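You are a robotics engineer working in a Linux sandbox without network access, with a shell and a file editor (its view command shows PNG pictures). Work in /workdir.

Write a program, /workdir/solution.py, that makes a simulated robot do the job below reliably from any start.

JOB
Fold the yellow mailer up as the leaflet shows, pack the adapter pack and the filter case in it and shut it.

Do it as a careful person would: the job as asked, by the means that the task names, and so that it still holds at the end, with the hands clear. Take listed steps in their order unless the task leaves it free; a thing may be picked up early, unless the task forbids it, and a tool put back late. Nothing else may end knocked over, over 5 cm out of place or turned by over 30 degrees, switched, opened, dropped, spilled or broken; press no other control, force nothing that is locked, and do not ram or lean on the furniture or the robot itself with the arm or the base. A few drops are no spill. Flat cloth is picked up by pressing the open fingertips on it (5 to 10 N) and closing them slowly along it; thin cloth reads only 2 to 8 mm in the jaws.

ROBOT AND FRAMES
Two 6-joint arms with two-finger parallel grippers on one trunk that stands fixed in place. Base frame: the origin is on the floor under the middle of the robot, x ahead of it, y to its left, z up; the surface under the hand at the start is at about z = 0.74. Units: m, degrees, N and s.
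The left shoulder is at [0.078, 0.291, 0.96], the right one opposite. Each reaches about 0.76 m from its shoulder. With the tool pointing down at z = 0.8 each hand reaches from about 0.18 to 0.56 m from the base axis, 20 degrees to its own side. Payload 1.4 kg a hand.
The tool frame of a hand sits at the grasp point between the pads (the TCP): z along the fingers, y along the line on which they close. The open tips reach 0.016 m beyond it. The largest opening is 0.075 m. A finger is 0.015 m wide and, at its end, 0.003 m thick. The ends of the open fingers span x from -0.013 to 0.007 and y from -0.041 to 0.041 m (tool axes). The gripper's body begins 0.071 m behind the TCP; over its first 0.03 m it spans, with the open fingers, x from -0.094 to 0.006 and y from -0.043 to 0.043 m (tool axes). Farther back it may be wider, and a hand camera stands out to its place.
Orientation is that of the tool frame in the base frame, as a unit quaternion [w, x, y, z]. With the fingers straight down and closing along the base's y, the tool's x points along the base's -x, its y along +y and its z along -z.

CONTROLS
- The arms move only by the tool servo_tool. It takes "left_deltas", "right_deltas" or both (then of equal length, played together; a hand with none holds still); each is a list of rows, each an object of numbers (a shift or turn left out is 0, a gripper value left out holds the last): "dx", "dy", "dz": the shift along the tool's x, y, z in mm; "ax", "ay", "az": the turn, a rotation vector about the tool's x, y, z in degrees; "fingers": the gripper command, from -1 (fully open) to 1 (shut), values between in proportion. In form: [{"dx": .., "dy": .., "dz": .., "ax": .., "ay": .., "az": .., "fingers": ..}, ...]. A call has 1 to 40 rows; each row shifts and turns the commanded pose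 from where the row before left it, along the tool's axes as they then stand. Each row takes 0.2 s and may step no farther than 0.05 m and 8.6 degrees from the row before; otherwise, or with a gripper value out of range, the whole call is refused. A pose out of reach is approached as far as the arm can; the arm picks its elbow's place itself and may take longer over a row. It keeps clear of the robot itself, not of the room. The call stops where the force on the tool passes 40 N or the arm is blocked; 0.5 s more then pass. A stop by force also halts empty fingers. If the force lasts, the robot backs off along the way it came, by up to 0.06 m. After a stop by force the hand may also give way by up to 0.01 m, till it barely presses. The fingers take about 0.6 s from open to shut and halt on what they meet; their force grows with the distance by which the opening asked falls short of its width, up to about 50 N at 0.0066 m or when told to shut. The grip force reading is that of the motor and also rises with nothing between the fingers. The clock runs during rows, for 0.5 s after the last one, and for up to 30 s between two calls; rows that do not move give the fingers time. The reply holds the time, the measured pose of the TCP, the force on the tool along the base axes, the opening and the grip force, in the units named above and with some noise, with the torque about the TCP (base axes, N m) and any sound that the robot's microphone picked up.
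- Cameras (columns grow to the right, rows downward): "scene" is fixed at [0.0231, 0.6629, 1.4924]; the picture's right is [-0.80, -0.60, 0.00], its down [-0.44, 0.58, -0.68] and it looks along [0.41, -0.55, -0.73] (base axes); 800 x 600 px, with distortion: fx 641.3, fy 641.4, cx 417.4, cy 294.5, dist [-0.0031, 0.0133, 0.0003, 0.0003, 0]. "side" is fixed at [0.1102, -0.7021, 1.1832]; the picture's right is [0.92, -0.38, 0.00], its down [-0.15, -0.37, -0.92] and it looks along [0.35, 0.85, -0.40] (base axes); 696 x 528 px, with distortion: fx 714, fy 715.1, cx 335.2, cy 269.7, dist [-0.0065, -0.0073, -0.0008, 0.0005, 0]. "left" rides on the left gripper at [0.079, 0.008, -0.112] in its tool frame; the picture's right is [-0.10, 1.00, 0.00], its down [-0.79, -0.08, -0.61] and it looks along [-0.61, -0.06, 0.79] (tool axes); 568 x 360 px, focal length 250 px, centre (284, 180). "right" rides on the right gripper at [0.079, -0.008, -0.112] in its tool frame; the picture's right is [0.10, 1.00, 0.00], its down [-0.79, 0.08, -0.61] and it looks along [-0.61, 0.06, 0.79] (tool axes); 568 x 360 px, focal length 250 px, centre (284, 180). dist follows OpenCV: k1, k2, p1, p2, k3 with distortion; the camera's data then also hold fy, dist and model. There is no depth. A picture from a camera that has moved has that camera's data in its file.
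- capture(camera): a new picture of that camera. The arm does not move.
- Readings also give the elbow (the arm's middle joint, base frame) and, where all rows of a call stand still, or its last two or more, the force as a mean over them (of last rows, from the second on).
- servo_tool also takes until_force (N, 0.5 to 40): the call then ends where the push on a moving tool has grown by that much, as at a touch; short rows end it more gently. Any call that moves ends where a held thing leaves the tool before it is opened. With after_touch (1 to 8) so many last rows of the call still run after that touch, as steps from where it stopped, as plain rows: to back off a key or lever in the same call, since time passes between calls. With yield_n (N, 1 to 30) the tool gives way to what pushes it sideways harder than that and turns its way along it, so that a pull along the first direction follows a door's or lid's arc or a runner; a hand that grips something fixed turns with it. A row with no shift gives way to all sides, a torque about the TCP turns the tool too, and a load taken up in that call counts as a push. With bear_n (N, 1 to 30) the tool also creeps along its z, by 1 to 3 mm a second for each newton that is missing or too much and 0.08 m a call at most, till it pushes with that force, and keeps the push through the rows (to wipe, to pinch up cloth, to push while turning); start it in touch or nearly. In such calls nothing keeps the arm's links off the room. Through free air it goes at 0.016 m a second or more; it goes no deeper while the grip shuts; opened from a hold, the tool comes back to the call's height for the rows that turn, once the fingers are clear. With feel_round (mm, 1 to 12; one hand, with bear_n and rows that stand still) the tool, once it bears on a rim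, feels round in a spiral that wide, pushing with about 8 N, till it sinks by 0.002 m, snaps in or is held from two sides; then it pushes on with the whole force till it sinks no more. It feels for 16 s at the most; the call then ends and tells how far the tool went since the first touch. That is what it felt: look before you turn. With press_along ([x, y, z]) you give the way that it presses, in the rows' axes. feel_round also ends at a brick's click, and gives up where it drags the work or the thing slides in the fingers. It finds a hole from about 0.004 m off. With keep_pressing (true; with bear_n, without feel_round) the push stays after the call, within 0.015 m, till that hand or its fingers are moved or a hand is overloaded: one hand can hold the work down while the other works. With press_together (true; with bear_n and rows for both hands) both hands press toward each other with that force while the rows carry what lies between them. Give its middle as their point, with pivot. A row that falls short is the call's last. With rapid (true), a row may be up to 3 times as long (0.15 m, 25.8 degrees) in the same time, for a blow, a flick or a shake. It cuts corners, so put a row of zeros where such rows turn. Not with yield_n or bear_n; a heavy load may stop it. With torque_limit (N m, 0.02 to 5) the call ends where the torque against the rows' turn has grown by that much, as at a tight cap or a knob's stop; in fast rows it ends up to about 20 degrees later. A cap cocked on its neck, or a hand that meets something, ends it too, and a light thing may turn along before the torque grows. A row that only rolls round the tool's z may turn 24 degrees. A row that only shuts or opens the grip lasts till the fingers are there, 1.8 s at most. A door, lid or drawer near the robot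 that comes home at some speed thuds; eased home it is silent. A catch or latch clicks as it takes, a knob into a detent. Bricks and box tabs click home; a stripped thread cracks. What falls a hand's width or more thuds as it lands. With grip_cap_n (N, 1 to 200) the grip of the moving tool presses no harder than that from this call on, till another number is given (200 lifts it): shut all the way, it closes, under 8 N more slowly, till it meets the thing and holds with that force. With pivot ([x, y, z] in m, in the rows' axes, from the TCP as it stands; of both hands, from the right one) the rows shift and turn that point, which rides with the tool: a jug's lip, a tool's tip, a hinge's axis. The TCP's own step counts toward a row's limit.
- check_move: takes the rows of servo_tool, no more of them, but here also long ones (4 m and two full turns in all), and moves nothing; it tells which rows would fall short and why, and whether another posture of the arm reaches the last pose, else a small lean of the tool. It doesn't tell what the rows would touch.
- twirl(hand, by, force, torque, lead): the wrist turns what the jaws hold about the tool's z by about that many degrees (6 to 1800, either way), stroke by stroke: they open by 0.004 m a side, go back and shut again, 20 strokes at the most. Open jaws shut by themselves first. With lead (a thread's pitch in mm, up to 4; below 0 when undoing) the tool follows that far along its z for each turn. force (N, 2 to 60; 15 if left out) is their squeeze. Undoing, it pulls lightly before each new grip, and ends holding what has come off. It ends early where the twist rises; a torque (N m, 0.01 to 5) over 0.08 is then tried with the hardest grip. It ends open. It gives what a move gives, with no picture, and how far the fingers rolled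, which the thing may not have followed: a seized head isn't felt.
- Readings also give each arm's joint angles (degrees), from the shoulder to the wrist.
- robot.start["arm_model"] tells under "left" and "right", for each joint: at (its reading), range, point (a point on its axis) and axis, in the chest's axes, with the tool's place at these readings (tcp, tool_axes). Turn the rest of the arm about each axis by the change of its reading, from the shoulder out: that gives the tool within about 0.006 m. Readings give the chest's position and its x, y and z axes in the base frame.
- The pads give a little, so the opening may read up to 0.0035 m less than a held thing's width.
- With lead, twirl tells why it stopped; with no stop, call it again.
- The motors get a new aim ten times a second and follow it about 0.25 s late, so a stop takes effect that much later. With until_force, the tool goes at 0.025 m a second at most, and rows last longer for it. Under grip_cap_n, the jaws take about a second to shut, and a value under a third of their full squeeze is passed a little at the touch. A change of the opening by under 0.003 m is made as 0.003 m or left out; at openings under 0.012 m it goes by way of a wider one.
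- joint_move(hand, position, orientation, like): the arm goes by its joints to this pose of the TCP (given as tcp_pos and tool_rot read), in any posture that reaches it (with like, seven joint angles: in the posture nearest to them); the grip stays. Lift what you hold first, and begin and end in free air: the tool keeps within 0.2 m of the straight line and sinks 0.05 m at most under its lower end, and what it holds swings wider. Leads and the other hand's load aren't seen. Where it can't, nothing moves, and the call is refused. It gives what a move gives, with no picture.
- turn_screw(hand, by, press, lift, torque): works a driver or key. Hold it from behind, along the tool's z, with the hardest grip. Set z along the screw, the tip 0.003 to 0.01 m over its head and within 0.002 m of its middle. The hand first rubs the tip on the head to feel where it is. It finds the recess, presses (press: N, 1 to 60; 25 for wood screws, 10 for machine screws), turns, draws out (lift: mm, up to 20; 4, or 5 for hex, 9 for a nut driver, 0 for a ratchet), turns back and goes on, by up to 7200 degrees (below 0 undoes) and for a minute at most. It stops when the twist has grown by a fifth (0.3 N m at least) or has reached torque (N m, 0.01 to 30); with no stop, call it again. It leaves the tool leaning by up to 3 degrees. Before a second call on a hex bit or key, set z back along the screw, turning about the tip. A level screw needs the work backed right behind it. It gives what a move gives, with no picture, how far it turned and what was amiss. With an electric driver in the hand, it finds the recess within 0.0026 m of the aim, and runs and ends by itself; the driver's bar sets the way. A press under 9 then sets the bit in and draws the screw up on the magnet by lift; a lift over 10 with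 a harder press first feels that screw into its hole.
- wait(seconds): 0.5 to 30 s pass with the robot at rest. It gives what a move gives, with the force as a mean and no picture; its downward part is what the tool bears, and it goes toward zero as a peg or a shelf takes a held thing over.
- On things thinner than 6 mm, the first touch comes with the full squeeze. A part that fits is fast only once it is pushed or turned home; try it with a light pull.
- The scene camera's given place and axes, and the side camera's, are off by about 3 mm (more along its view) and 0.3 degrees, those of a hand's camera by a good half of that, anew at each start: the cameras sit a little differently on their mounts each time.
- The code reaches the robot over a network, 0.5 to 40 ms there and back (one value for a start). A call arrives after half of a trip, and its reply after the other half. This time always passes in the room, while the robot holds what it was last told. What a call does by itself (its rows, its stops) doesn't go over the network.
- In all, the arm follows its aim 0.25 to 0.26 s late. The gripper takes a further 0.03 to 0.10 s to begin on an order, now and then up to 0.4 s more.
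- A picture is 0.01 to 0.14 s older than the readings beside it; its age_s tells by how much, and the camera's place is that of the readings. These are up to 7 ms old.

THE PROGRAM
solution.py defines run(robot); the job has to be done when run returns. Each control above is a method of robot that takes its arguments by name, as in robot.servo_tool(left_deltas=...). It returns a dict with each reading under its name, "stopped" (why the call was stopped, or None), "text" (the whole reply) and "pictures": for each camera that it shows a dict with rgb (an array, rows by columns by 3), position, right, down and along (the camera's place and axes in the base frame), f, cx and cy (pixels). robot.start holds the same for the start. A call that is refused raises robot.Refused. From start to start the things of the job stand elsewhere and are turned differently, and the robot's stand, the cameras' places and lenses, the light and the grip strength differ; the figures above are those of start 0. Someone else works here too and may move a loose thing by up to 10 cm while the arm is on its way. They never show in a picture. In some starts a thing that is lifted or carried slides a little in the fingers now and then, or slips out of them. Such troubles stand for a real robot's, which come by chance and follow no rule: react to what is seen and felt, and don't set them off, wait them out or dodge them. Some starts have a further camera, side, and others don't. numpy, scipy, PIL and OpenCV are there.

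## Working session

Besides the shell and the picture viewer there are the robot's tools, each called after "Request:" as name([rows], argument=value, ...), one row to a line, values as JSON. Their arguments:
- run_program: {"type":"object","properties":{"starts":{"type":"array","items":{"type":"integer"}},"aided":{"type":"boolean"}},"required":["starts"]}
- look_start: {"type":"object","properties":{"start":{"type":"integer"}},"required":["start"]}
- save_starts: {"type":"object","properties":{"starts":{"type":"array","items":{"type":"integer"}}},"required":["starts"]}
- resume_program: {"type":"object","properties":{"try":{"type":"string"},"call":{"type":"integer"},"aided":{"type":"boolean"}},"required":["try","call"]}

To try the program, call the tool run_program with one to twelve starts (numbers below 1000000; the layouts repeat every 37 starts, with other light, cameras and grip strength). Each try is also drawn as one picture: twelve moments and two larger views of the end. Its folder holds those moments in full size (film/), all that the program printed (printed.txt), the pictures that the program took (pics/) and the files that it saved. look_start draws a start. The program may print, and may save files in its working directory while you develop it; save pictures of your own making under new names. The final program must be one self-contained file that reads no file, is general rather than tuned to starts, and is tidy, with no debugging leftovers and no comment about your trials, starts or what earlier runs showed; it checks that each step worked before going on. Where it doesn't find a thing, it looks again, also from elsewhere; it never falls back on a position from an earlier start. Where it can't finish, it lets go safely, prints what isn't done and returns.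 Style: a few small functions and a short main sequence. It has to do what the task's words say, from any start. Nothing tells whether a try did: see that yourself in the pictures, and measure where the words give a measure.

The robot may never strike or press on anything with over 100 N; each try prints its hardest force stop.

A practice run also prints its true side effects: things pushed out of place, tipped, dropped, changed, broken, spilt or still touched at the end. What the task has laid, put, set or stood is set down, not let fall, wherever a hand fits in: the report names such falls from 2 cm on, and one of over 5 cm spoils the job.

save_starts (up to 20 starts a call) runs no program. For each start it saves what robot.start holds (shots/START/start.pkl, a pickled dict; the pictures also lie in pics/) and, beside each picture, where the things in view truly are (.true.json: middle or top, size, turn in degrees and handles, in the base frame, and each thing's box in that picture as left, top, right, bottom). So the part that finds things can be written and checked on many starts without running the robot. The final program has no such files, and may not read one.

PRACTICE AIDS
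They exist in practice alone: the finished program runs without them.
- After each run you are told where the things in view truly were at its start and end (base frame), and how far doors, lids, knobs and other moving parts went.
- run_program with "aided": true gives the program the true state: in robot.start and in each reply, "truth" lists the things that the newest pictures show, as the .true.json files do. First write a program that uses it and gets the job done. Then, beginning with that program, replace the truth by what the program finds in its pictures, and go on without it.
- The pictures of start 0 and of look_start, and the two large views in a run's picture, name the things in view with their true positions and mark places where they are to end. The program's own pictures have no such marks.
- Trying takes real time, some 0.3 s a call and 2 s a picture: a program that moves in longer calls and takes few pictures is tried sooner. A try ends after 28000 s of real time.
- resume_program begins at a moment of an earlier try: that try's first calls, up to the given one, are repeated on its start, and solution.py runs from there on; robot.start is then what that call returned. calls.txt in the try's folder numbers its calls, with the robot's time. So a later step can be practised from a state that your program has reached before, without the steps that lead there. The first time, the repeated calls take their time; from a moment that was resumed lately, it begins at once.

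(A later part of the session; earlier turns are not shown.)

```bash
cd /workdir && cat src/d_look.py src/e_place.py
```

```text
# ---------------------------------------------------------------- looking

BLANK_VIEWS = [at(-10, 130, 110, 0, 15, -45), at(-60, 60, 130, -20, 30, -20), at(-60, 90, 130, -70, 30, 25),
               at(-30, 100, 130, -80, 40, -5), at(-50, 90, 130, -30, 15, -20)]
NEAR_VIEW, FAR_VIEW = at(-70, 130, 150, -40, 35, -15, OPEN), at(-55, 170, 170, -8, 35, 0)


def view_frame(cell):
    """The mailer's frame, as far as the arms can follow it."""
    return on_table(*np.clip(place_of(cell.mailer.frame), (390, 110, 0), (430, 260, 12)))


def find_blank(cell, attempt=0):
    """Find the flat blank anywhere on the table. The arms hide parts of it, so they take a new stand each time."""
    first = cell.robot.start['pictures']
    cell.move({hand: [at(320, 400, 250, -30 * attempt, 0, 0, OPEN)] * 3 for hand in cell.hands}, frame=WORLD)
    pictures = [Picture(cell.robot.capture(camera=name)['pictures'][name]) for name in ('scene', 'side') if name in first]
    pictures += [cell.look(hand) for hand in cell.hands] if attempt else map(Picture, first.values())
    cell.mailer = match_outline(pictures, cell.mailer, grid(range(250, 650, 50), range(-200, 500, 50), range(0, 360, 20)))


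def solve_errors(sightings, frame):
    """The arms' errors and the blank's place, from its poses as the hand cameras saw them."""
    hands = list(sightings)

    def misfit(v):
        rest = [v[:3] / 20]
        blank = frame @ pose((v[0], v[1], 0), turn(Z, v[2]))
        for hand, errors in zip(hands, v[3:].reshape(-1, 18)):
            hand.set_errors(errors)
            rest.append(errors / Hand.DOUBT)
            for picture, seen in sightings[hand]:
                rest.append(unshift(inv(blank) @ hand.true(picture.reading) @ hand.mount @ seen) / np.repeat([0.4, 0.1], 3))
        return np.concatenate(rest)

    best = least_squares(misfit, np.zeros(3 + 18 * len(hands)), method='lm').x
    return np.abs(misfit(best)).max(), frame @ pose((best[0], best[1], 0), turn(Z, best[2]))


def sight_blank(cell, hand):
    """Pictures of the flat blank from several sides, each with the blank's pose on the tool."""
    sightings = []
    park(cell, cell.other(hand))
    for view in BLANK_VIEWS:
        cell.move({hand: [view] * 3}, frame=view_frame(cell))
        picture = cell.look(hand)
        seen, share = fit([picture], match_tilt(picture, cell.mailer), [20, 20, 20, 4, 4, 4], {}, (28, 20, 14, 9, 6, 4, 2, 2))
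        if share > 0.5:
            sightings.append((picture, picture.on_tool @ inv(picture.pose) @ seen.frame))
    return sightings


def calibrate(cell):
    """Work out the arms' errors by looking at the flat blank. Gives the pictures, with their true poses."""
    for attempt in (1, 2, 3):
        sightings = {hand: sight_blank(cell, hand) for hand in cell.hands}
        worst, frame = solve_errors(sightings, cell.mailer.frame)
        if worst < 8 and min(map(len, sightings.values())) >= 4:
            cell.mailer.frame = frame
            return [hand.place_camera(picture) for hand in cell.hands for picture, _ in sightings[hand]]
        for hand in cell.hands:
            hand.set_errors(np.zeros(18))
        find_blank(cell, attempt)
    raise Failed('the blank is not to be made out')


def survey(cell, loose=(), before=None, hands=None):
    """Look at the mailer, as a rule with both hands, and update its place and the named creases."""
    hands = hands or cell.hands
    guesses = [cell.mailer] + ([Mailer(cell.mailer.frame, before)] if before else [])
    views = [FAR_VIEW, NEAR_VIEW] if cell.mailer.fold['left inner wall'] > 80 else [NEAR_VIEW, FAR_VIEW]
    pictures = []
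    for view in views + [above(FAR_VIEW, 100)]:
        cell.move({hand: [view] * 3 for hand in hands}, frame=view_frame(cell))
        pictures = pictures[-2:] + [cell.look(hand) for hand in hands]
        mailer, share = locate(pictures, guesses, loose)
        if share > 0.3 and outline_share(pictures, mailer) > 0.6:
            cell.mailer = mailer
            return pictures
    raise Failed('the mailer is not to be made out')


# ---------------------------------------------------------------- room on the table

class Table:
    """Where the table ends in front, and how far each place on it is from the things that stand there."""
    STEP, SHAPE, CORNER = 5, (180, 240), np.array([100, -500])

    def __init__(self, pictures, mailer):
        cells = np.dstack([*np.indices(self.SHAPE), np.zeros(self.SHAPE)]) * self.STEP + (*self.CORNER, TABLE)
        blank = np.uint8(panel_at(apply(inv(mailer.frame), cells.reshape(-1, 3))) >= 0).reshape(self.SHAPE)
        under, near = (cv2.dilate(blank, np.ones((size, size))) > 0 for size in (5, 21))
        votes = np.zeros(self.SHAPE)
        for picture in pictures:
            pixel = picture.pixels(cells)
            colour = np.log(np.stack([sample(c, pixel) for c in cv2.split(picture.rgb)], -1) + 5)
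            seen = sample(picture.unhidden, pixel, 0) > 0.99
            colour -= np.median(colour[seen & near & ~under], 0)
            bare = (np.ptp(colour, axis=-1) < 0.09) & (colour.mean(-1) > -0.6) & (colour.mean(-1) < 0.3)
            votes += seen * np.where(bare, 1, -0.9)
        no_table = ((votes > 0) & ~under).sum(1)[:self.cell(mailer.frame[:3, 3])[0]] < 10
        self.edge = self.CORNER[0] + self.STEP * np.flatnonzero(np.r_[True, no_table])[-1]
        taken = np.uint8((votes < 0) & ~under & (cells[..., 0] > self.edge + 25))
        taken = cv2.morphologyEx(taken, cv2.MORPH_OPEN, np.ones((5, 5)))
        self.distance = cv2.distanceTransform(1 - taken, cv2.DIST_L2, 5) * self.STEP

    def cell(self, points):
        return tuple(np.round((points[..., :2] - self.CORNER) / self.STEP).astype(int).clip(0, np.array(self.SHAPE) - 1).T)

    def crowding(self, rim, place, room=15):
        """By how much the mailer at this place comes too near to things, or to the table's edge."""
        nearest = self.distance[self.cell(apply(on_table(*place), rim))].min()
        return max(room - nearest, 0) + max(self.edge + 75 - place[0], 0)


WORK_PLACE, PLAY = np.array([392, 140, 10]), np.array([14, 22, 5])
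GRIP_RADIUS = 95


def low_rim(mailer):
    rim = mailer.rim()[::3]
    return rim[rim[:, 2] < 70]


def work_place(cell):
    """The free place for the mailer that is handiest for the arms."""
    rim = low_rim(cell.mailer)
    return min(WORK_PLACE + grid(range(-60, 61, 6), range(0, 181, 6), [0]),
               key=lambda place: abs(place - WORK_PLACE) @ (1, 0.6, 0) + 20 * cell.table.crowding(rim, place))


def in_place(cell, leeway=1):
    here = place_of(cell.mailer.frame)
    off = here - work_place(cell)
    return (abs(off) < leeway * PLAY).all() and cell.table.crowding(low_rim(cell.mailer), here, 5) < 10 * leeway


def turning_place(cell, here, goal):
    """Where to turn the blank on its way, so that it sweeps over nothing."""
    def cost(via):
        corners = np.array([here, (*via, here[2]), (*via, goal[2]), goal])
        path = np.linspace(corners[:-1], corners[1:], 9)[1:].reshape(-1, 3)
        length = np.linalg.norm(np.diff(corners[:, :2], axis=0), axis=1) @ (1.2, 0, 1)
        return length + 0.5 * max(via[1] - 220, 0) + 5 * sum(cell.table.crowding(rim, place) for place in path)

    rim = low_rim(cell.mailer)
    return min(grid(range(345, 441, 15), range(110, 321, 15)), key=cost)


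def drag(cell, grips, motion):
    """Press a fingertip of each hand on the blank, at these points, and shift or turn it. The fingers
    creep on the card, so they go farther than it is to go; what the soft arms lag is made up for at the end."""
    here, plans = place_of(cell.mailer.frame), {}
    travel = np.linalg.norm(motion * (1, 1, np.radians(GRIP_RADIUS)))
    stroke = np.linspace(0, motion * (1.2 + 7 / travel), 3 + int(abs(motion[2]) / 6))
    for hand, point in grips.items():
        points = np.array([apply(on_table(*here + step) @ inv(on_table(*here)), (*point, TABLE))[:2] for step in stroke])
        pull = np.gradient(points, axis=0)
        pull *= 6 / np.linalg.norm(pull, axis=1)[:, None]
        plans[hand] = np.array([at(*p, CARD, -65, 9, -4, 0, 0, 10, *f) for p, f in zip(points * (1, hand.s), pull * (1, hand.s))])
    cell.move({hand: [above(stops[0], 70)] for hand, stops in plans.items()}, frame=WORLD)
    for hand, stops in plans.items():
        stops[:, 2] = press(cell, hand, changed(stops[0], fx=0, fy=0), 20, WORLD) - 1
    cell.move(plans, speed=60, frame=WORLD)
    orders = {hand: stops[-1].copy() for hand, stops in plans.items()}
    for _ in range(2):
        for hand, stops in plans.items():
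            orders[hand][:2] += np.clip(stops[-1] - cell.tip(hand, frame=WORLD), -20, 20)[:2]
        cell.move({hand: [stop] * 2 for hand, stop in orders.items()}, speed=60, frame=WORLD)
    ends = {hand: cell.tip(hand, frame=WORLD) for hand in plans}
    cell.move({hand: [changed(stop, z=CARD + 2), above(stop, 70)] for hand, stop in ends.items()}, frame=WORLD)
    cell.mailer.frame = on_table(*here + motion)


def move_blank(cell):
    """One stroke towards the work place: one hand shifts the flat blank, two hands turn it."""
    here, goal = place_of(cell.mailer.frame), work_place(cell)
    by = wrap(goal[2] - here[2])
    askew = abs(by) >= PLAY[2]
    target = turning_place(cell, here, np.r_[goal[:2], here[2] + by]) if askew else goal[:2]
    if askew and np.linalg.norm(target - here[:2]) < 20:
        by = np.clip(by, -55, 55)
        grips = {hand: here[:2] + hand.s * GRIP_RADIUS * way(100 - by / 2 - 4 * np.sign(by)) for hand in cell.hands}
        drag(cell, grips, np.array([0, 0, by]))
    else:
        park(cell, cell.right)
        drag(cell, {cell.left: here[:2]}, np.r_[target - here[:2], 0])


def on_front_wall(gap, tilt=0, y=35):
    """The fingers astride the standing front wall, which is tipped outwards by tilt."""
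    return carried(at(-56.5, y, 29, -90, 30, 0, gap), about((-56.5, 0, CARD / 2), Y, -tilt))


def move_box(cell):
    """Take the mailer by its front wall and slide it to the work place."""
    open_, shut = on_front_wall(34), on_front_wall(0)
    park(cell, cell.right)
    cell.move({cell.left: [changed(above(open_, 70), y=90), above(open_, 40), open_]})
    cell.move({cell.left: [shut] * 4}, grip_cap_n=200)
    cell.mailer.frame = on_table(*work_place(cell))
    cell.move({cell.left: [shut] * 3}, speed=80)
    cell.move({cell.left: [open_] * 3}, may_slip=True)
    cell.move({cell.left: [above(open_, 45), changed(above(open_, 70), y=90)]}, may_slip=True)
```

```bash
cd /workdir && cat src/f_fold.py src/i_main.py
```

```text
# ---------------------------------------------------------------- walls and ears
# A crease springs back by some 60 degrees, so each is bent well past square and held there a while.

ON_SIDE_FLAP = at(0, 185, CARD, -85, 42, 0, 70, 0, 25)
EARS = [f'{side} {end} ear' for side in ('left', 'right') for end in ('front', 'back')]


def beyond(angle, angles):
    return [a for a in angles if a > angle] or angles[-1:]


def lift_off(cell, hand, stop):
    cell.move({hand: [above(stop, 0), above(stop, 100)]})


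def catch_front_wall(cell):
    """Pin the floor with one finger, hook the front wall's edge with the other and roll the hand."""
    hand, stop = cell.left, at(-46, 25, CARD, -90, 0, 0, OPEN, 1, 12)
    park(cell, cell.right)
    stop[2] = press(cell, hand, stop, 45) + 0.5
    cell.move({hand: [changed(stop, roll=2)] * 2}, speed=50)
    cell.move({hand: [changed(stop, roll=2, gap=gap) for gap in [66] * 4 + [62] * 6]}, grip_cap_n=5)
    for squeeze, angles in ((6, (-1, 1, 3)), (12, (3, 7, 12, 17, 22, 27))):
        cell.move({hand: [changed(stop, roll=-a, push=24, gap=58) for a in angles]}, grip_cap_n=squeeze, may_slip=True)
    cell.move({hand: [changed(stop, roll=-27, push=20)] * 2 + [above(changed(stop, roll=-27), z) for z in (28, 60)]},
              grip_cap_n=200, may_slip=True)
    cell.fold['front wall'] = 10


def fold_front_wall(cell):
    """One hand holds the floor down, a finger of the other goes under the raised wall and takes it over."""
    def under_wall(angle, force=3):
        x, z = (-56.5, CARD / 2) + 61 * way(180 - angle) - depth * way(180 - max(angle, 70))
        fx, fz = force * way(90 - angle) - 5 * max(way(angle)[0], 0) * way(180 - angle)
        return at(x, 25, z, -90, 0, 6, 60, -1, -fz, fx)

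    rest, hold = cell.fold['front wall'], at(25, 50, CARD, 0, 10, -40, 0, 0, 22)
    depth = min(10, 61 * way(rest)[1] - 2)
    start = above(under_wall(rest), 0)
    cell.move({cell.right: [above(hold, 100)], cell.left: [changed(above(start, 48), x=-128)]})
    press(cell, cell.right, hold)
    sweep = [under_wall(a) for a in [rest, rest + 5] + beyond(rest + 10, list(range(30, 136, 15)))]
    cell.move({cell.left: [changed(above(start, 18), x=-130), changed(start, x=-125), start] + sweep
               + [under_wall(145, 10)]}, speed=80)
    cell.wait(15)
    cell.move({cell.left: [under_wall(a) for a in (120, 100, 80)] + [changed(start, x=-75, z=90)]})
    lift_off(cell, cell.right, hold)
    cell.fold['front wall'] = 85


def raise_front_wall(cell):
    (fold_front_wall if cell.fold['front wall'] > 7 else catch_front_wall)(cell)


def under_lid(angle, force=1.2):
    """A finger of the open hand under the lid's edge, as lid and back wall rise together."""
    turns = np.interp(angle, [30, 90], [15, 0]), np.interp(angle, [60, 148], [14, 5]), np.interp(angle, [30, 90], [-59, -50])
    x, z = (56.5, CARD / 2) + 190 * way(angle) + (2 + 8 * way(angle)[1]) * way(angle - 90)
    fx, fz = force * way(angle + 90)
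    return changed(behind(at(x, 72.7, z, *turns, OPEN, 1), -30), push=-fz, fx=fx)


def behind_back_wall(angle, force, radius=55):
    x, z = (56.5, CARD / 2) + radius * way(angle) + 5 * way(angle - 90)
    fx, fz = force * way(angle + 90)
    return at(x, 55, z, 0, 5, -50, OPEN, 1, -fz, fx)


def raise_back_wall(cell):
    """One hand tips the blank up by its front wall, so that the other gets under the lid and raises it."""
    left, right = cell.hands
    astride, under, hold = on_front_wall(40, 5, 52), under_lid(8, 0), at(-20, 78, CARD, -105, 40, 10, 0, 0, 20)

    def held(tilt, height):
        return above(on_front_wall(0, tilt, 52), height)

    cell.move({right: [changed(above(astride, 70), y=90), above(astride, 40), astride],
               left: [at(130, 200, 120, 10, 20, -50, OPEN, 1), changed(under, y=92, z=30)]})
    cell.move({right: [held(5, 0)] * 4 + [held(45, 50)]}, grip_cap_n=25)
    cell.move({left: [changed(under, y=90), under]}, speed=80)
    cell.move({right: [held(10, 15), held(5, 0), astride, astride, above(astride, 50)]}, may_slip=True)
    cell.move({right: [changed(hold, x=-45, y=120, z=85, push=0)]})
    press(cell, right, hold, 60)
    cell.move({left: [under_lid(a) for a in (10, 20, 35, 50, 65, 80, 95, 104)]}, speed=160)
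    cell.wait(4)
    cell.move({left: [under_lid(a) for a in (90, 75, 60, 45, 35)]})
    cell.move({right: [above(hold, 0), above(hold, 10), above(ON_SIDE_FLAP, 15)]})
    cell.fold['back wall'] = 45


def fold_back_wall(cell):
    left, right = cell.hands
    if cell.fold['back wall'] < 25:
        raise_back_wall(cell)
    else:
        under = under_lid(cell.fold['back wall'] - 15, 0)
        cell.move({left: [at(40, 200, 150, 0, 10, -50, OPEN, 1), changed(under, y=170), under], right: [above(ON_SIDE_FLAP, 60)]})
    press(cell, right, ON_SIDE_FLAP, 10)
    cell.move({left: [under_lid(a) for a in beyond(cell.fold['back wall'] - 1, [45, 60, 75, 90, 105, 120, 130])]
               + [behind_back_wall(126, 2, 100), behind_back_wall(126, 3)]}, speed=160)
    cell.move({left: [behind_back_wall(*a) for a in ((135, 5), (145, 11), (154, 13))]}, speed=80)
    cell.wait(15)
    cell.move({left: [behind_back_wall(*a) for a in ((145, 8), (130, 3), (110, 1), (90, 0))]}, speed=160)
    cell.move({left: [at(95, 70, 56, 0, 0, -50, OPEN, 1), at(95, 160, 56, 0, 0, -50, 30, 1),
                      at(70, 175, 60, 0, 10, -50, 0, 1), at(0, 175, 90, 0, 20, -50, 0, 1)]})
    lift_off(cell, right, ON_SIDE_FLAP)
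    cell.fold.update({'back wall': 92, 'left back ear': -25, 'right back ear': -25})


def behind_flap(crease, angle, force=0, back=0):
    """The shut fingers behind an upright flap that swings inwards about the crease at (x, y, z)."""
    end = np.sign(crease[0])
    out, inward = way(90 + end * angle), way(90 + end * (angle + 90))
    if end > 0:
        yaw, pitch, clear = np.interp(angle, [0, 90, 142], [5, 15, 35]), np.interp(angle, [90, 142], [5, 0]), 5
    else:
        yaw, pitch = np.interp(angle, [0, 45, 110], [-22, -15, 15]), np.interp(angle, [110, 142], [18, 10])
        clear = np.interp(angle, [0, 90], [12, 4])
    x, y = crease[:2] + (43 if crease[2] < 60 else 40) * out - (clear + back) * inward
    return at(x, y, crease[2], yaw, pitch, -58, 0, 0, 0, *(force * inward))


def fold_ear(cell, hand, name):
    crease, rest = (57 if 'back' in name else -57, 85, 13), cell.fold[name]
    start = behind_flap(crease, rest, back=18)
    cell.move({hand: [changed(start, x=0 if 'back' in name else -50, y=170, z=70), changed(start, y=160, z=40)]})
    angles = [rest] + beyond(rest, [10, 35, 60, 90, 115, 140])
    cell.move({hand: [changed(start, y=150), start] + [behind_flap(crease, a, 2.2) for a in angles]}, speed=80)
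    cell.wait(10)
    cell.move({hand: [behind_flap(crease, 115, 0.5), behind_flap(crease, 90), behind_flap(crease, 70),
                      changed(behind_flap(crease, 70), x=crease[0] / 3, y=140, z=50)]}, speed=120)
    cell.fold[name] = 85


def right_back_wall(cell, hand):
    """Nudge the back wall upright from behind."""
    clear = at(90, 65, 48, 0, 0, -55)
    cell.move({hand: [changed(clear, x=20, y=165), changed(clear, y=165), clear]})
    cell.move({hand: [changed(clear, x=70)] + [changed(clear, x=59, fx=-1)] * 3}, speed=60)
    cell.move({hand: [clear, changed(clear, y=165), at(0, 175, 90, 0, 20, -50)]})


def fold_ears(cell, hand):
    press(cell, cell.other(hand), ON_SIDE_FLAP, 60)
    for name in (f'{hand.name} back ear', f'{hand.name} front ear'):
        if cell.fold[name] < 72:
            fold_ear(cell, hand, name)
    if hand is cell.left:
        right_back_wall(cell, hand)
    lift_off(cell, cell.other(hand), ON_SIDE_FLAP)


# ---------------------------------------------------------------- the double side walls

def under_side(angle, force=1):
    y, z = (88.2, CARD / 2) + 100 * way(angle) + 3 * way(angle - 90)
    fy, fz = force * way(angle + 90)
    return at(np.interp(angle, [10, 90], [0, -12]), y, z, 0, np.interp(angle, [10, 90], [25, 38]), -50, 0, -1, -fz, 0, fy)


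def astride_side(inner, outer, push=0, fy=0, x=-12, pitch=38):
    """The two fingertips at these places (y, z), inside and outside a side wall."""
    dy, dz = np.subtract(outer, inner) / (1, way(pitch)[0])
    return at(x, *inner, 0, pitch, np.degrees(np.arctan2(dz, dy)), np.hypot(dy, dz), -1, push, 0, fy)


def on_side(z, gap=0, push=0, y=90):
    """The hand over a side wall, with its outer finger at y."""
    return at(0, y, z, 0, 35, 0, gap, 1, push)


def tip_up_by_front(cell, hand):
    """The other hand lifts the mailer by its front wall; this one gets under its side flap."""
    holder, astride, down = cell.other(hand), on_front_wall(40, 7), on_front_wall(0)
    cell.move({holder: [changed(above(astride, 70), y=90), above(astride, 40), astride], hand: BESIDE_FLAP})
    before = cell.tip(holder)
    cell.move({holder: [on_front_wall(0, 7)] * 4 + [above(on_front_wall(0, 32), 60)]}, grip_cap_n=200)
    cell.move({hand: UNDER_FLAP}, speed=120)
    cell.move({holder: [above(on_front_wall(0, 10), 15), down, down], hand: [under_side(10, 0)]}, speed=100)
    cell.move({holder: [changed(down, push=14, fy=-2)] * 2}, speed=50)
    dx, dy = ((cell.tip(holder) - down - before + astride) * holder.mirror)[:2]
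    cell.mailer.frame = cell.mailer.frame @ pose((dx, dy, 0))


def tip_up_by_side(cell, hand):
    """The other hand tips the mailer by its finished side wall; this one gets under its side flap."""
    def held(tilt, z):
        return carried(on_side(z, y=86), about((0, 90, 0), X, -tilt))

    holder = cell.other(hand)
    cell.move({holder: OFF_SIDE[::-1], hand: BESIDE_FLAP})
    cell.move({holder: [held(0, 17)] * 4}, grip_cap_n=200)
    cell.move({holder: [held(15, 17)] * 2}, speed=100)
    cell.move({hand: UNDER_FLAP}, speed=120)
    cell.move({holder: [held(-3, 15)] * 3, hand: [under_side(10, 0)]}, speed=100)
    cell.move({holder: [changed(held(-3, 15), push=16)] * 2}, speed=50)


BESIDE_FLAP = [at(-20, 200, 110, 0, 25, -50, 0, -1), changed(under_side(10, 0), y=238, z=40)]
UNDER_FLAP = [changed(under_side(10, 0), y=230, z=30), changed(under_side(10, 0), z=30)]
OFF_SIDE = [on_side(17, 26, y=98), changed(on_side(105, 26, y=98), x=-25)]
OFF_FRONT = [on_front_wall(40), above(on_front_wall(40), 45), changed(above(on_front_wall(40), 70), y=90)]


def roll_side(cell, hand):
    """Raise the side flap, roll it over the ears, squeeze it and press its tabs home. True once they click."""
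    clicks = cell.clicks
    cell.move({hand: [under_side(a) for a in (20, 35, 50, 65, 80, 92)]}, speed=120)
    for stops in ([((86, 103), (130, 52)), ((74, 98), (108, 48), 0, -2), ((64, 84), (90, 46), 0, -3)],
                  [((69, 70), (90, 45), 3, -3), ((69, 61), (90, 42), 5, -3)],
                  [((63, 48), (90, 39), 3, -2, -8), ((62, 38), (90, 38), 2, -1, -4, 36)]):
        cell.move({hand: [astride_side(*stop) for stop in stops]}, speed=60, may_slip=True)
    cell.move({hand: [on_side(17, 30)]}, speed=50, may_slip=True)
    for squeeze, push in ((6, 14), (10, 20), (16, 26)):
        cell.move({hand: [on_side(19)] * 4}, speed=50, may_slip=True, grip_cap_n=200)
        cell.mailer.frame = cell.mailer.frame @ pose((0, hand.s * (cell.tip(hand, 1)[1] - 90), 0))
        cell.move({hand: [on_side(19)] * 3 + [on_side(15, push=push)] * 3}, speed=50, may_slip=True, grip_cap_n=squeeze)
        if cell.clicks > clicks:
            return True
        cell.move({hand: [on_side(19, 14)] * 2}, speed=50, may_slip=True)
    return False


def fold_side(cell, hand):
    holder = cell.other(hand)
    by_side = holder.name in cell.locked
    (tip_up_by_side if by_side else tip_up_by_front)(cell, hand)
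    if roll_side(cell, hand):
        cell.locked.add(hand.name)
    for one, stops in ((hand, OFF_SIDE + [changed(OFF_SIDE[1], y=160)]), (holder, OFF_SIDE if by_side else OFF_FRONT)):
        cell.move({one: stops[:1] * 3}, may_slip=True)
        cell.move({one: stops}, may_slip=True)
    cell.fold.update({name: angle for name, angle in BOX.items() if hand.name in name or name in WALLS})


# ---------------------------------------------------------------- the job

def achieve(cell, what, done, act, *args, loose=(), tries=3, anywhere=False):
    """Act, look, and act again until it is done."""
    for _ in range(tries):
        if done():
            return
        if not anywhere and cell.fold['lid'] < 20:
            make_room(cell, 2.5)
        before = dict(cell.fold)
        try:
            act(cell, *args)
        except Failed as trouble:
            print(f'{what}: {trouble}')
            back_off(cell)
        survey(cell, loose, before)
    if not done():
        raise Failed(f'could not {what}')


def slide(cell):
    (move_box if cell.fold['front wall'] > 70 else move_blank)(cell)


def make_room(cell, leeway=1):
    achieve(cell, 'slide the mailer within reach', lambda: in_place(cell, leeway), slide, tries=10, anywhere=True)


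def lay_out(cell):
    find_blank(cell)
    cell.table = Table(calibrate(cell), cell.mailer)
    make_room(cell)
    calibrate(cell)


def raise_walls(cell):
    achieve(cell, 'fold the front wall', lambda: cell.fold['front wall'] > 78, raise_front_wall,
            loose=['front wall'] + EARS[::2], tries=12)
    achieve(cell, 'fold the back wall', lambda: cell.fold['back wall'] > 82, fold_back_wall, loose=WALLS + EARS)


def fold_all_ears(cell):
    make_room(cell)
    for hand in (cell.right, cell.left):
        achieve(cell, f'fold the {hand.name} ears', lambda: all(cell.fold[ear] >= 72 for ear in EARS if hand.name in ear),
                fold_ears, hand, loose=WALLS + EARS)


def lock_sides(cell):
    for hand in cell.hands:
        make_room(cell)
        achieve(cell, f'lock the {hand.name} side', lambda: hand.name in cell.locked, fold_side, hand,
                loose=[f'{hand.name} outer wall'])


def pack_goods(cell):
    for name in GOODS:
        make_room(cell)
        achieve(cell, f'pack the {name}', lambda: is_packed(cell, name), pack, name, tries=4)


def fold_lid_flaps(cell):
    achieve(cell, 'fold the tuck flap', lambda: cell.fold['tuck flap'] > 50, fold_tuck, loose=LID)
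    for hand, wing in zip(cell.hands, WINGS):
        achieve(cell, f'fold the {wing}', lambda: cell.fold[wing] > 87, fold_wing, hand, loose=LID)


def shut(cell):
    achieve(cell, 'shut the lid', lambda: cell.fold['lid'] > 84, shut_lid, loose=LID)


STEPS = [lay_out, raise_walls, fold_all_ears, lock_sides, pack_goods, fold_lid_flaps, shut]


def run(robot):
    cell = Cell(robot)
    for i, step in enumerate(STEPS):
        try:
            step(cell)
        except (Failed, robot.Refused) as trouble:
            back_off(cell)
            print(f'Stopped: {trouble}. Not done:', ', '.join(s.__name__.replace('_', ' ') for s in STEPS[i:]))
            return
    print('The mailer is folded, packed and shut.')
```

```bash
cd /workdir && ls runs | tail -20; cut -c1-260 runs/099_start1132/log.txt | head -70
```

```text
091_start18
092_start21
093_start18
094_start3
095_start18
096_start3
097_start18
098_start3
099_start1110
099_start1111
099_start1112
099_start1115
099_start1116
099_start1117
099_start1119
099_start1122
099_start1132
099_start1134
099_start1138
099_start1143
1 find_blank:693 L[320,401,249][0,1,-1]w75F[-2,0,0] R[319,402,251][-1,2,1]w75F[-4,2,-1]  M=(467,64,69,0,0) ada=(551,-239,753,-69,0) fil=(466,-271,752,-69,0) goo=(508,-255,746,-69,0) 
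2 find_blank:694 capture  
3 find_blank:694 capture  
4 park:653 R[-366,-7,200][1,-2,0]w75F[-1,0,1]   
5 sight_blank:722 L[137,132,111][1,1,1]w0F[0,0,2]   
6 sight_blank:723 capture  
7 sight_blank:722 L[50,137,130][-1,1,0]w0F[2,0,0]   
8 sight_blank:723 capture  
9 sight_blank:722 L[75,153,129][-1,0,0]w0F[1,-2,0]   
10 sight_blank:723 capture  
11 sight_blank:722 L[101,133,130][1,0,0]w0F[-2,0,0]   
12 sight_blank:723 capture  
13 sight_blank:722 L[82,145,130][1,0,0]w0F[-4,1,0]   
14 sight_blank:723 capture  
15 park:653 L[254,231,200][0,0,0]w0F[-6,-1,-2]   
16 sight_blank:722 R[-85,5,110][-1,-1,0]w0F[-4,-1,0]   
17 sight_blank:723 capture  
18 sight_blank:722 R[-52,-74,128][-1,-1,-2]w0F[3,3,0]   
19 sight_blank:723 capture  
20 sight_blank:722 R[-77,-57,129][0,0,-1]w0F[0,0,-1]   
21 sight_blank:723 capture  
22 sight_blank:722 R[-70,-26,130][0,0,0]w0F[-3,-2,0]   
23 sight_blank:723 capture  
24 sight_blank:722 R[-72,-49,129][0,0,-1]w0F[2,1,1]   
25 sight_blank:723 capture  
  solved 1.9 [5, 5] [475.6  69.4  69.8] [467.  64.  69.]
ACT slide the mailer within reach 1
26 park:653 R[-369,-8,199][1,0,-1]w0F[4,0,-1]   
27 drag:838 L[0,1,74][0,1,2]w0F[-1,0,2]   
28 drag:840 L[1,1,12][1,1,2]w0F[2,-1,1]   
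29 drag:840 L[1,2,4][0,-3,10]w0F[-2,1,13]   
30 drag:841 L[28,56,2][-11,-42,6]w0F[6,-5,13]  M=(441,93,68,0,0) 
31 drag:846 L[34,72,2][-9,-39,6]w0F[3,-4,13]  M=(432,101,68,0,0) 
32 drag:846 L[33,71,2][-8,-37,6]w0F[4,-2,13]   
33 drag:848 L[32,71,71][-1,0,-1]w0F[-1,0,-3]  M=(432,102,68,1,0) 
34 survey:751 L[72,132,150][1,-1,0]w74F[1,0,0] R[-150,5,149][-1,0,-1]w75F[2,2,2]   
35 survey:752 capture  
36 survey:752 capture  
  seen 0.85 0.94 [439.4 107.   68.4] [7.4 5.  0.4] 
ACT slide the mailer within reach 2
37 drag:838 L[43,85,74][0,0,1]w0F[3,0,0] R[-43,85,74][1,1,1]w0F[5,3,1]   
38 drag:840 L[43,86,24][0,1,13]w0F[0,-1,1]   
  !KEY 38 drag left  ow 3: the arm would meet the other arm; short by 0.012 m and 0.0 degrees)
39 drag:840 L[43,86,24][0,1,13]w0F[-1,0,1]   
  !KEY 39 drag left  ow 1: the arm would meet the other arm; short by 0.012 m and 0.0 degrees)
40 drag:840 L[43,86,24][0,1,13]w0F[0,0,0]   
  !KEY 40 drag left  ow 1: the arm would meet the other arm; short by 0.012 m and 0.0 degrees)
41 drag:840 L[43,86,24][0,1,13]w0F[0,0,2]   
  !KEY 41 drag left  ow 1: the arm would meet the other arm; short by 0.012 m and 0.0 degrees)
42 drag:840 L[43,86,24][0,1,13]w0F[0,0,0]   
  !KEY 42 drag left  ow 1: the arm would meet the other arm; short by 0.012 m and 0.0 degrees)
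43 back_off:665 L[55,91,199][1,0,-1]w20F[1,-1,-1]   
44 back_off:665 R[-67,80,200][1,0,0]w20F[-8,-7,-5]   
45 survey:751 L[70,141,150][2,1,0]w75F[1,0,0] R[-148,4,148][-1,0,-2]w74F[-2,0,-2]   
46 survey:752 capture  
47 survey:752 capture  
  seen 0.83 0.95 [440.4 107.6  68.5] [8.4 5.6 0.5] 
ACT slide the mailer within reach 3
48 drag:838 L[43,85,73][0,0,0]w0F[-3,2,1] R[-42,85,75][2,1,2]w0F[4,3,2]   
49 drag:840 L[44,85,23][1,0,12]w0F[-3,-1,1]   
  !KEY 49 drag left  ow 3: the arm would meet the other arm; short by 0.01 m and 0.0 degrees)
50 drag:840 L[44,85,23][1,0,12]w0F[-2,1,1]   
  !KEY 50 drag left  ow 1: the arm would meet the other arm; short by 0.01 m and 0.0 degrees)
51 drag:840 L[44,85,23][1,0,12]w0F[-1,0,1]   
  !KEY 51 drag left  ow 1: the arm would meet the other arm; short by 0.01 m and 0.0 degrees)
52 drag:840 L[44,85,23][1,0,12]w0F[-2,-1,1]   
  !KEY 52 drag left  ow 1: the arm would meet the other arm; short by 0.01 m and 0.0 degrees)
53 drag:840 L[44,85,23][1,0,12]w0F[-2,1,1]   
  !KEY 53 drag left  ow 1: the arm would meet the other arm; short by 0.01 m and 0.0 degrees)
54 drag:840 L[44,85,23][1,-4,24]w0F[-2,-1,1]   
```

```bash
cd /workdir && grep -n -E "ACT|STOP|KEY|MARK" runs/099_start1112/log.txt | cut -c1-220; awk '$1>=108 && $1<=165' runs/099_start1112/log.txt | cut -c1-240
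```

```text
27:ACT slide the mailer within reach 1
40:ACT slide the mailer within reach 2
54:ACT slide the mailer within reach 3
60:  !STOP 53 drag stopped in row 7 (left hand): the force on the tool passed its limit at 40 N (the readings are from 
67:ACT slide the mailer within reach 4
104:MARK (1, 'lay_out') call 91 t=123.5 real=265
105:ACT fold the front wall 1
118:ACT fold the front wall 2
130:MARK (1, 'fold the front wall') call 112 t=174.9 real=386
131:ACT fold the back wall 1
135:  !STOP 115 raise_back_wall stopped in row 5 (left hand): the force on the tool passed its limit at 40 N (the readings are from 
142:ACT fold the back wall 2
166:ACT fold the back wall 3
108 fold_front_wall:929 L[-47,32,91][-2,7,-2]w60F[1,0,-3]  fw=84 lfe=0 rfe=0 
109 lift_off:896 R[25,52,101][0,2,-1]w0F[-2,-2,-2]  fw=83 M=(409,136,10,0,0) 
110 survey:751 L[-71,132,152][-1,2,2]w73F[1,0,0] R[-71,130,148][-1,0,-2]w75F[3,1,0]   
111 survey:752 capture  
112 survey:752 capture  
113 raise_back_wall:960 L[250,76,55][-3,4,-6]w73F[8,2,-2] R[-58,53,29][1,1,0]w40F[0,1,0]   
114 raise_back_wall:962 R[-77,54,66][-1,2,-5]w2F[1,2,-2]  fw=46 M=(406,135,10,46,1) 
115 raise_back_wall:963 L[250,52,37][-2,24,-4]w73F[-4,-1,1]  M=(405,133,10,43,1) 
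116 back_off:665 L[228,108,200][1,1,0]w73F[9,5,0]   
117 back_off:665 R[-123,89,202][-2,0,2]w22F[1,0,-3]  fw=70 llw=1 M=(403,132,10,1,0) 
118 survey:751 L[-69,129,150][1,-1,0]w73F[1,1,1] R[-70,129,151][0,-1,1]w75F[0,-1,1]   
119 survey:752 capture  
120 survey:752 capture  
121 raise_back_wall:960 L[253,69,64][0,-2,3]w73F[-10,-3,3] R[-58,49,35][1,-3,6]w40F[-2,0,3]  fw=37 bw=-1 llw=-1 M=(434,141,9,7,7) 
122 raise_back_wall:962 R[-75,52,72][1,0,1]w0F[2,4,-3]  fw=61 bw=0 llw=0 M=(423,136,8,1,0) 
123 raise_back_wall:963 L[252,28,41][-1,0,0]w73F[-8,-2,3]  M=(422,136,8,1,0) 
124 raise_back_wall:964 R[-57,51,78][2,-1,-1]w40F[-1,0,-2]  M=(409,130,5,1,0) 
125 raise_back_wall:965 R[-45,116,86][0,-4,1]w10F[0,-1,-2]   
126 raise_back_wall:966 R[-17,76,14][3,-2,4]w0F[-2,-1,2]   
127 raise_back_wall:966 R[-22,78,-1][24,-26,23]w0F[2,0,17]  M=(409,129,5,0,0) 
128 raise_back_wall:967 L[16,28,198][1,2,1]w73F[3,1,2]   
129 raise_back_wall:968 wait  
130 raise_back_wall:969 L[221,26,122][-1,0,-1]w73F[-8,-3,2]   
131 raise_back_wall:970 R[1,184,20][1,-1,3]w70F[4,3,-3]   
132 fold_back_wall:981 R[2,184,14][2,-1,3]w70F[-3,-1,2]   
133 fold_back_wall:981 R[-5,186,-2][23,-22,22]w69F[-1,-2,24]  M=(409,129,5,1,0) 
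134 fold_back_wall:982 L[17,35,74][-1,3,-1]w73F[2,1,-2]   
135 fold_back_wall:984 L[-15,40,45][0,0,1]w73F[-2,0,3]   
136 fold_back_wall:985 wait  
137 fold_back_wall:986 L[58,33,84][-1,2,-1]w73F[-5,-1,-1]   
138 fold_back_wall:987 L[-3,176,88][-3,1,-2]w0F[2,3,-3]   
139 lift_off:896 R[0,182,101][0,-3,-2]w70F[1,0,-2]   
140 survey:751 L[-71,128,152][-1,-2,2]w74F[2,1,0] R[-70,127,152][0,-3,2]w72F[2,1,0]   
141 survey:752 capture  
142 survey:752 capture  
143 raise_back_wall:960 L[254,70,63][1,-1,2]w74F[-9,-1,1] R[-55,50,32][4,-2,3]w40F[0,-1,2]  fw=52 bw=-1 M=(408,129,5,1,1) 
144 raise_back_wall:962 R[-77,52,71][0,0,1]w0F[1,1,2]  fw=61 bw=0 M=(408,129,5,1,0) 
145 raise_back_wall:963 L[252,29,40][-1,1,-1]w74F[4,2,0]  M=(408,129,4,1,0) 
146 raise_back_wall:964 R[-59,49,78][0,-3,-1]w40F[0,1,-4]  M=(401,127,3,1,0) 
147 raise_back_wall:965 R[-46,118,88][-1,-2,3]w0F[-4,-2,0]   
148 raise_back_wall:966 R[-21,76,14][-1,-2,3]w0F[-2,-2,2]   
149 raise_back_wall:966 R[-25,80,-1][21,-28,24]w0F[0,-1,18]  M=(401,127,3,0,0) 
150 raise_back_wall:967 L[18,27,198][3,1,2]w74F[7,1,0]   
151 raise_back_wall:968 wait  
152 raise_back_wall:969 L[221,27,121][-1,0,-1]w74F[-10,-2,1]   
153 raise_back_wall:970 R[1,183,18][1,-2,1]w69F[-1,0,-2]  M=(401,127,3,1,0) 
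154 fold_back_wall:981 R[1,184,12][1,-1,1]w69F[-2,0,1]   
155 fold_back_wall:981 R[-4,186,-1][26,-26,23]w69F[0,0,19]   
156 fold_back_wall:982 L[18,34,76][0,3,1]w74F[-4,-2,2]   
157 fold_back_wall:984 L[-13,39,45][1,1,1]w74F[1,1,1]   
158 fold_back_wall:985 wait  
159 fold_back_wall:986 L[60,30,84][1,-1,0]w74F[-6,-1,2]   
160 fold_back_wall:987 L[1,177,87][1,2,-3]w0F[3,3,-2]   
161 lift_off:896 R[0,183,106][0,-2,3]w69F[-4,0,-1]   
162 survey:751 L[-72,128,152][-2,-2,2]w75F[2,0,0] R[-71,129,149][-1,-1,-1]w74F[3,1,0]   
163 survey:752 capture  
164 survey:752 capture  
```

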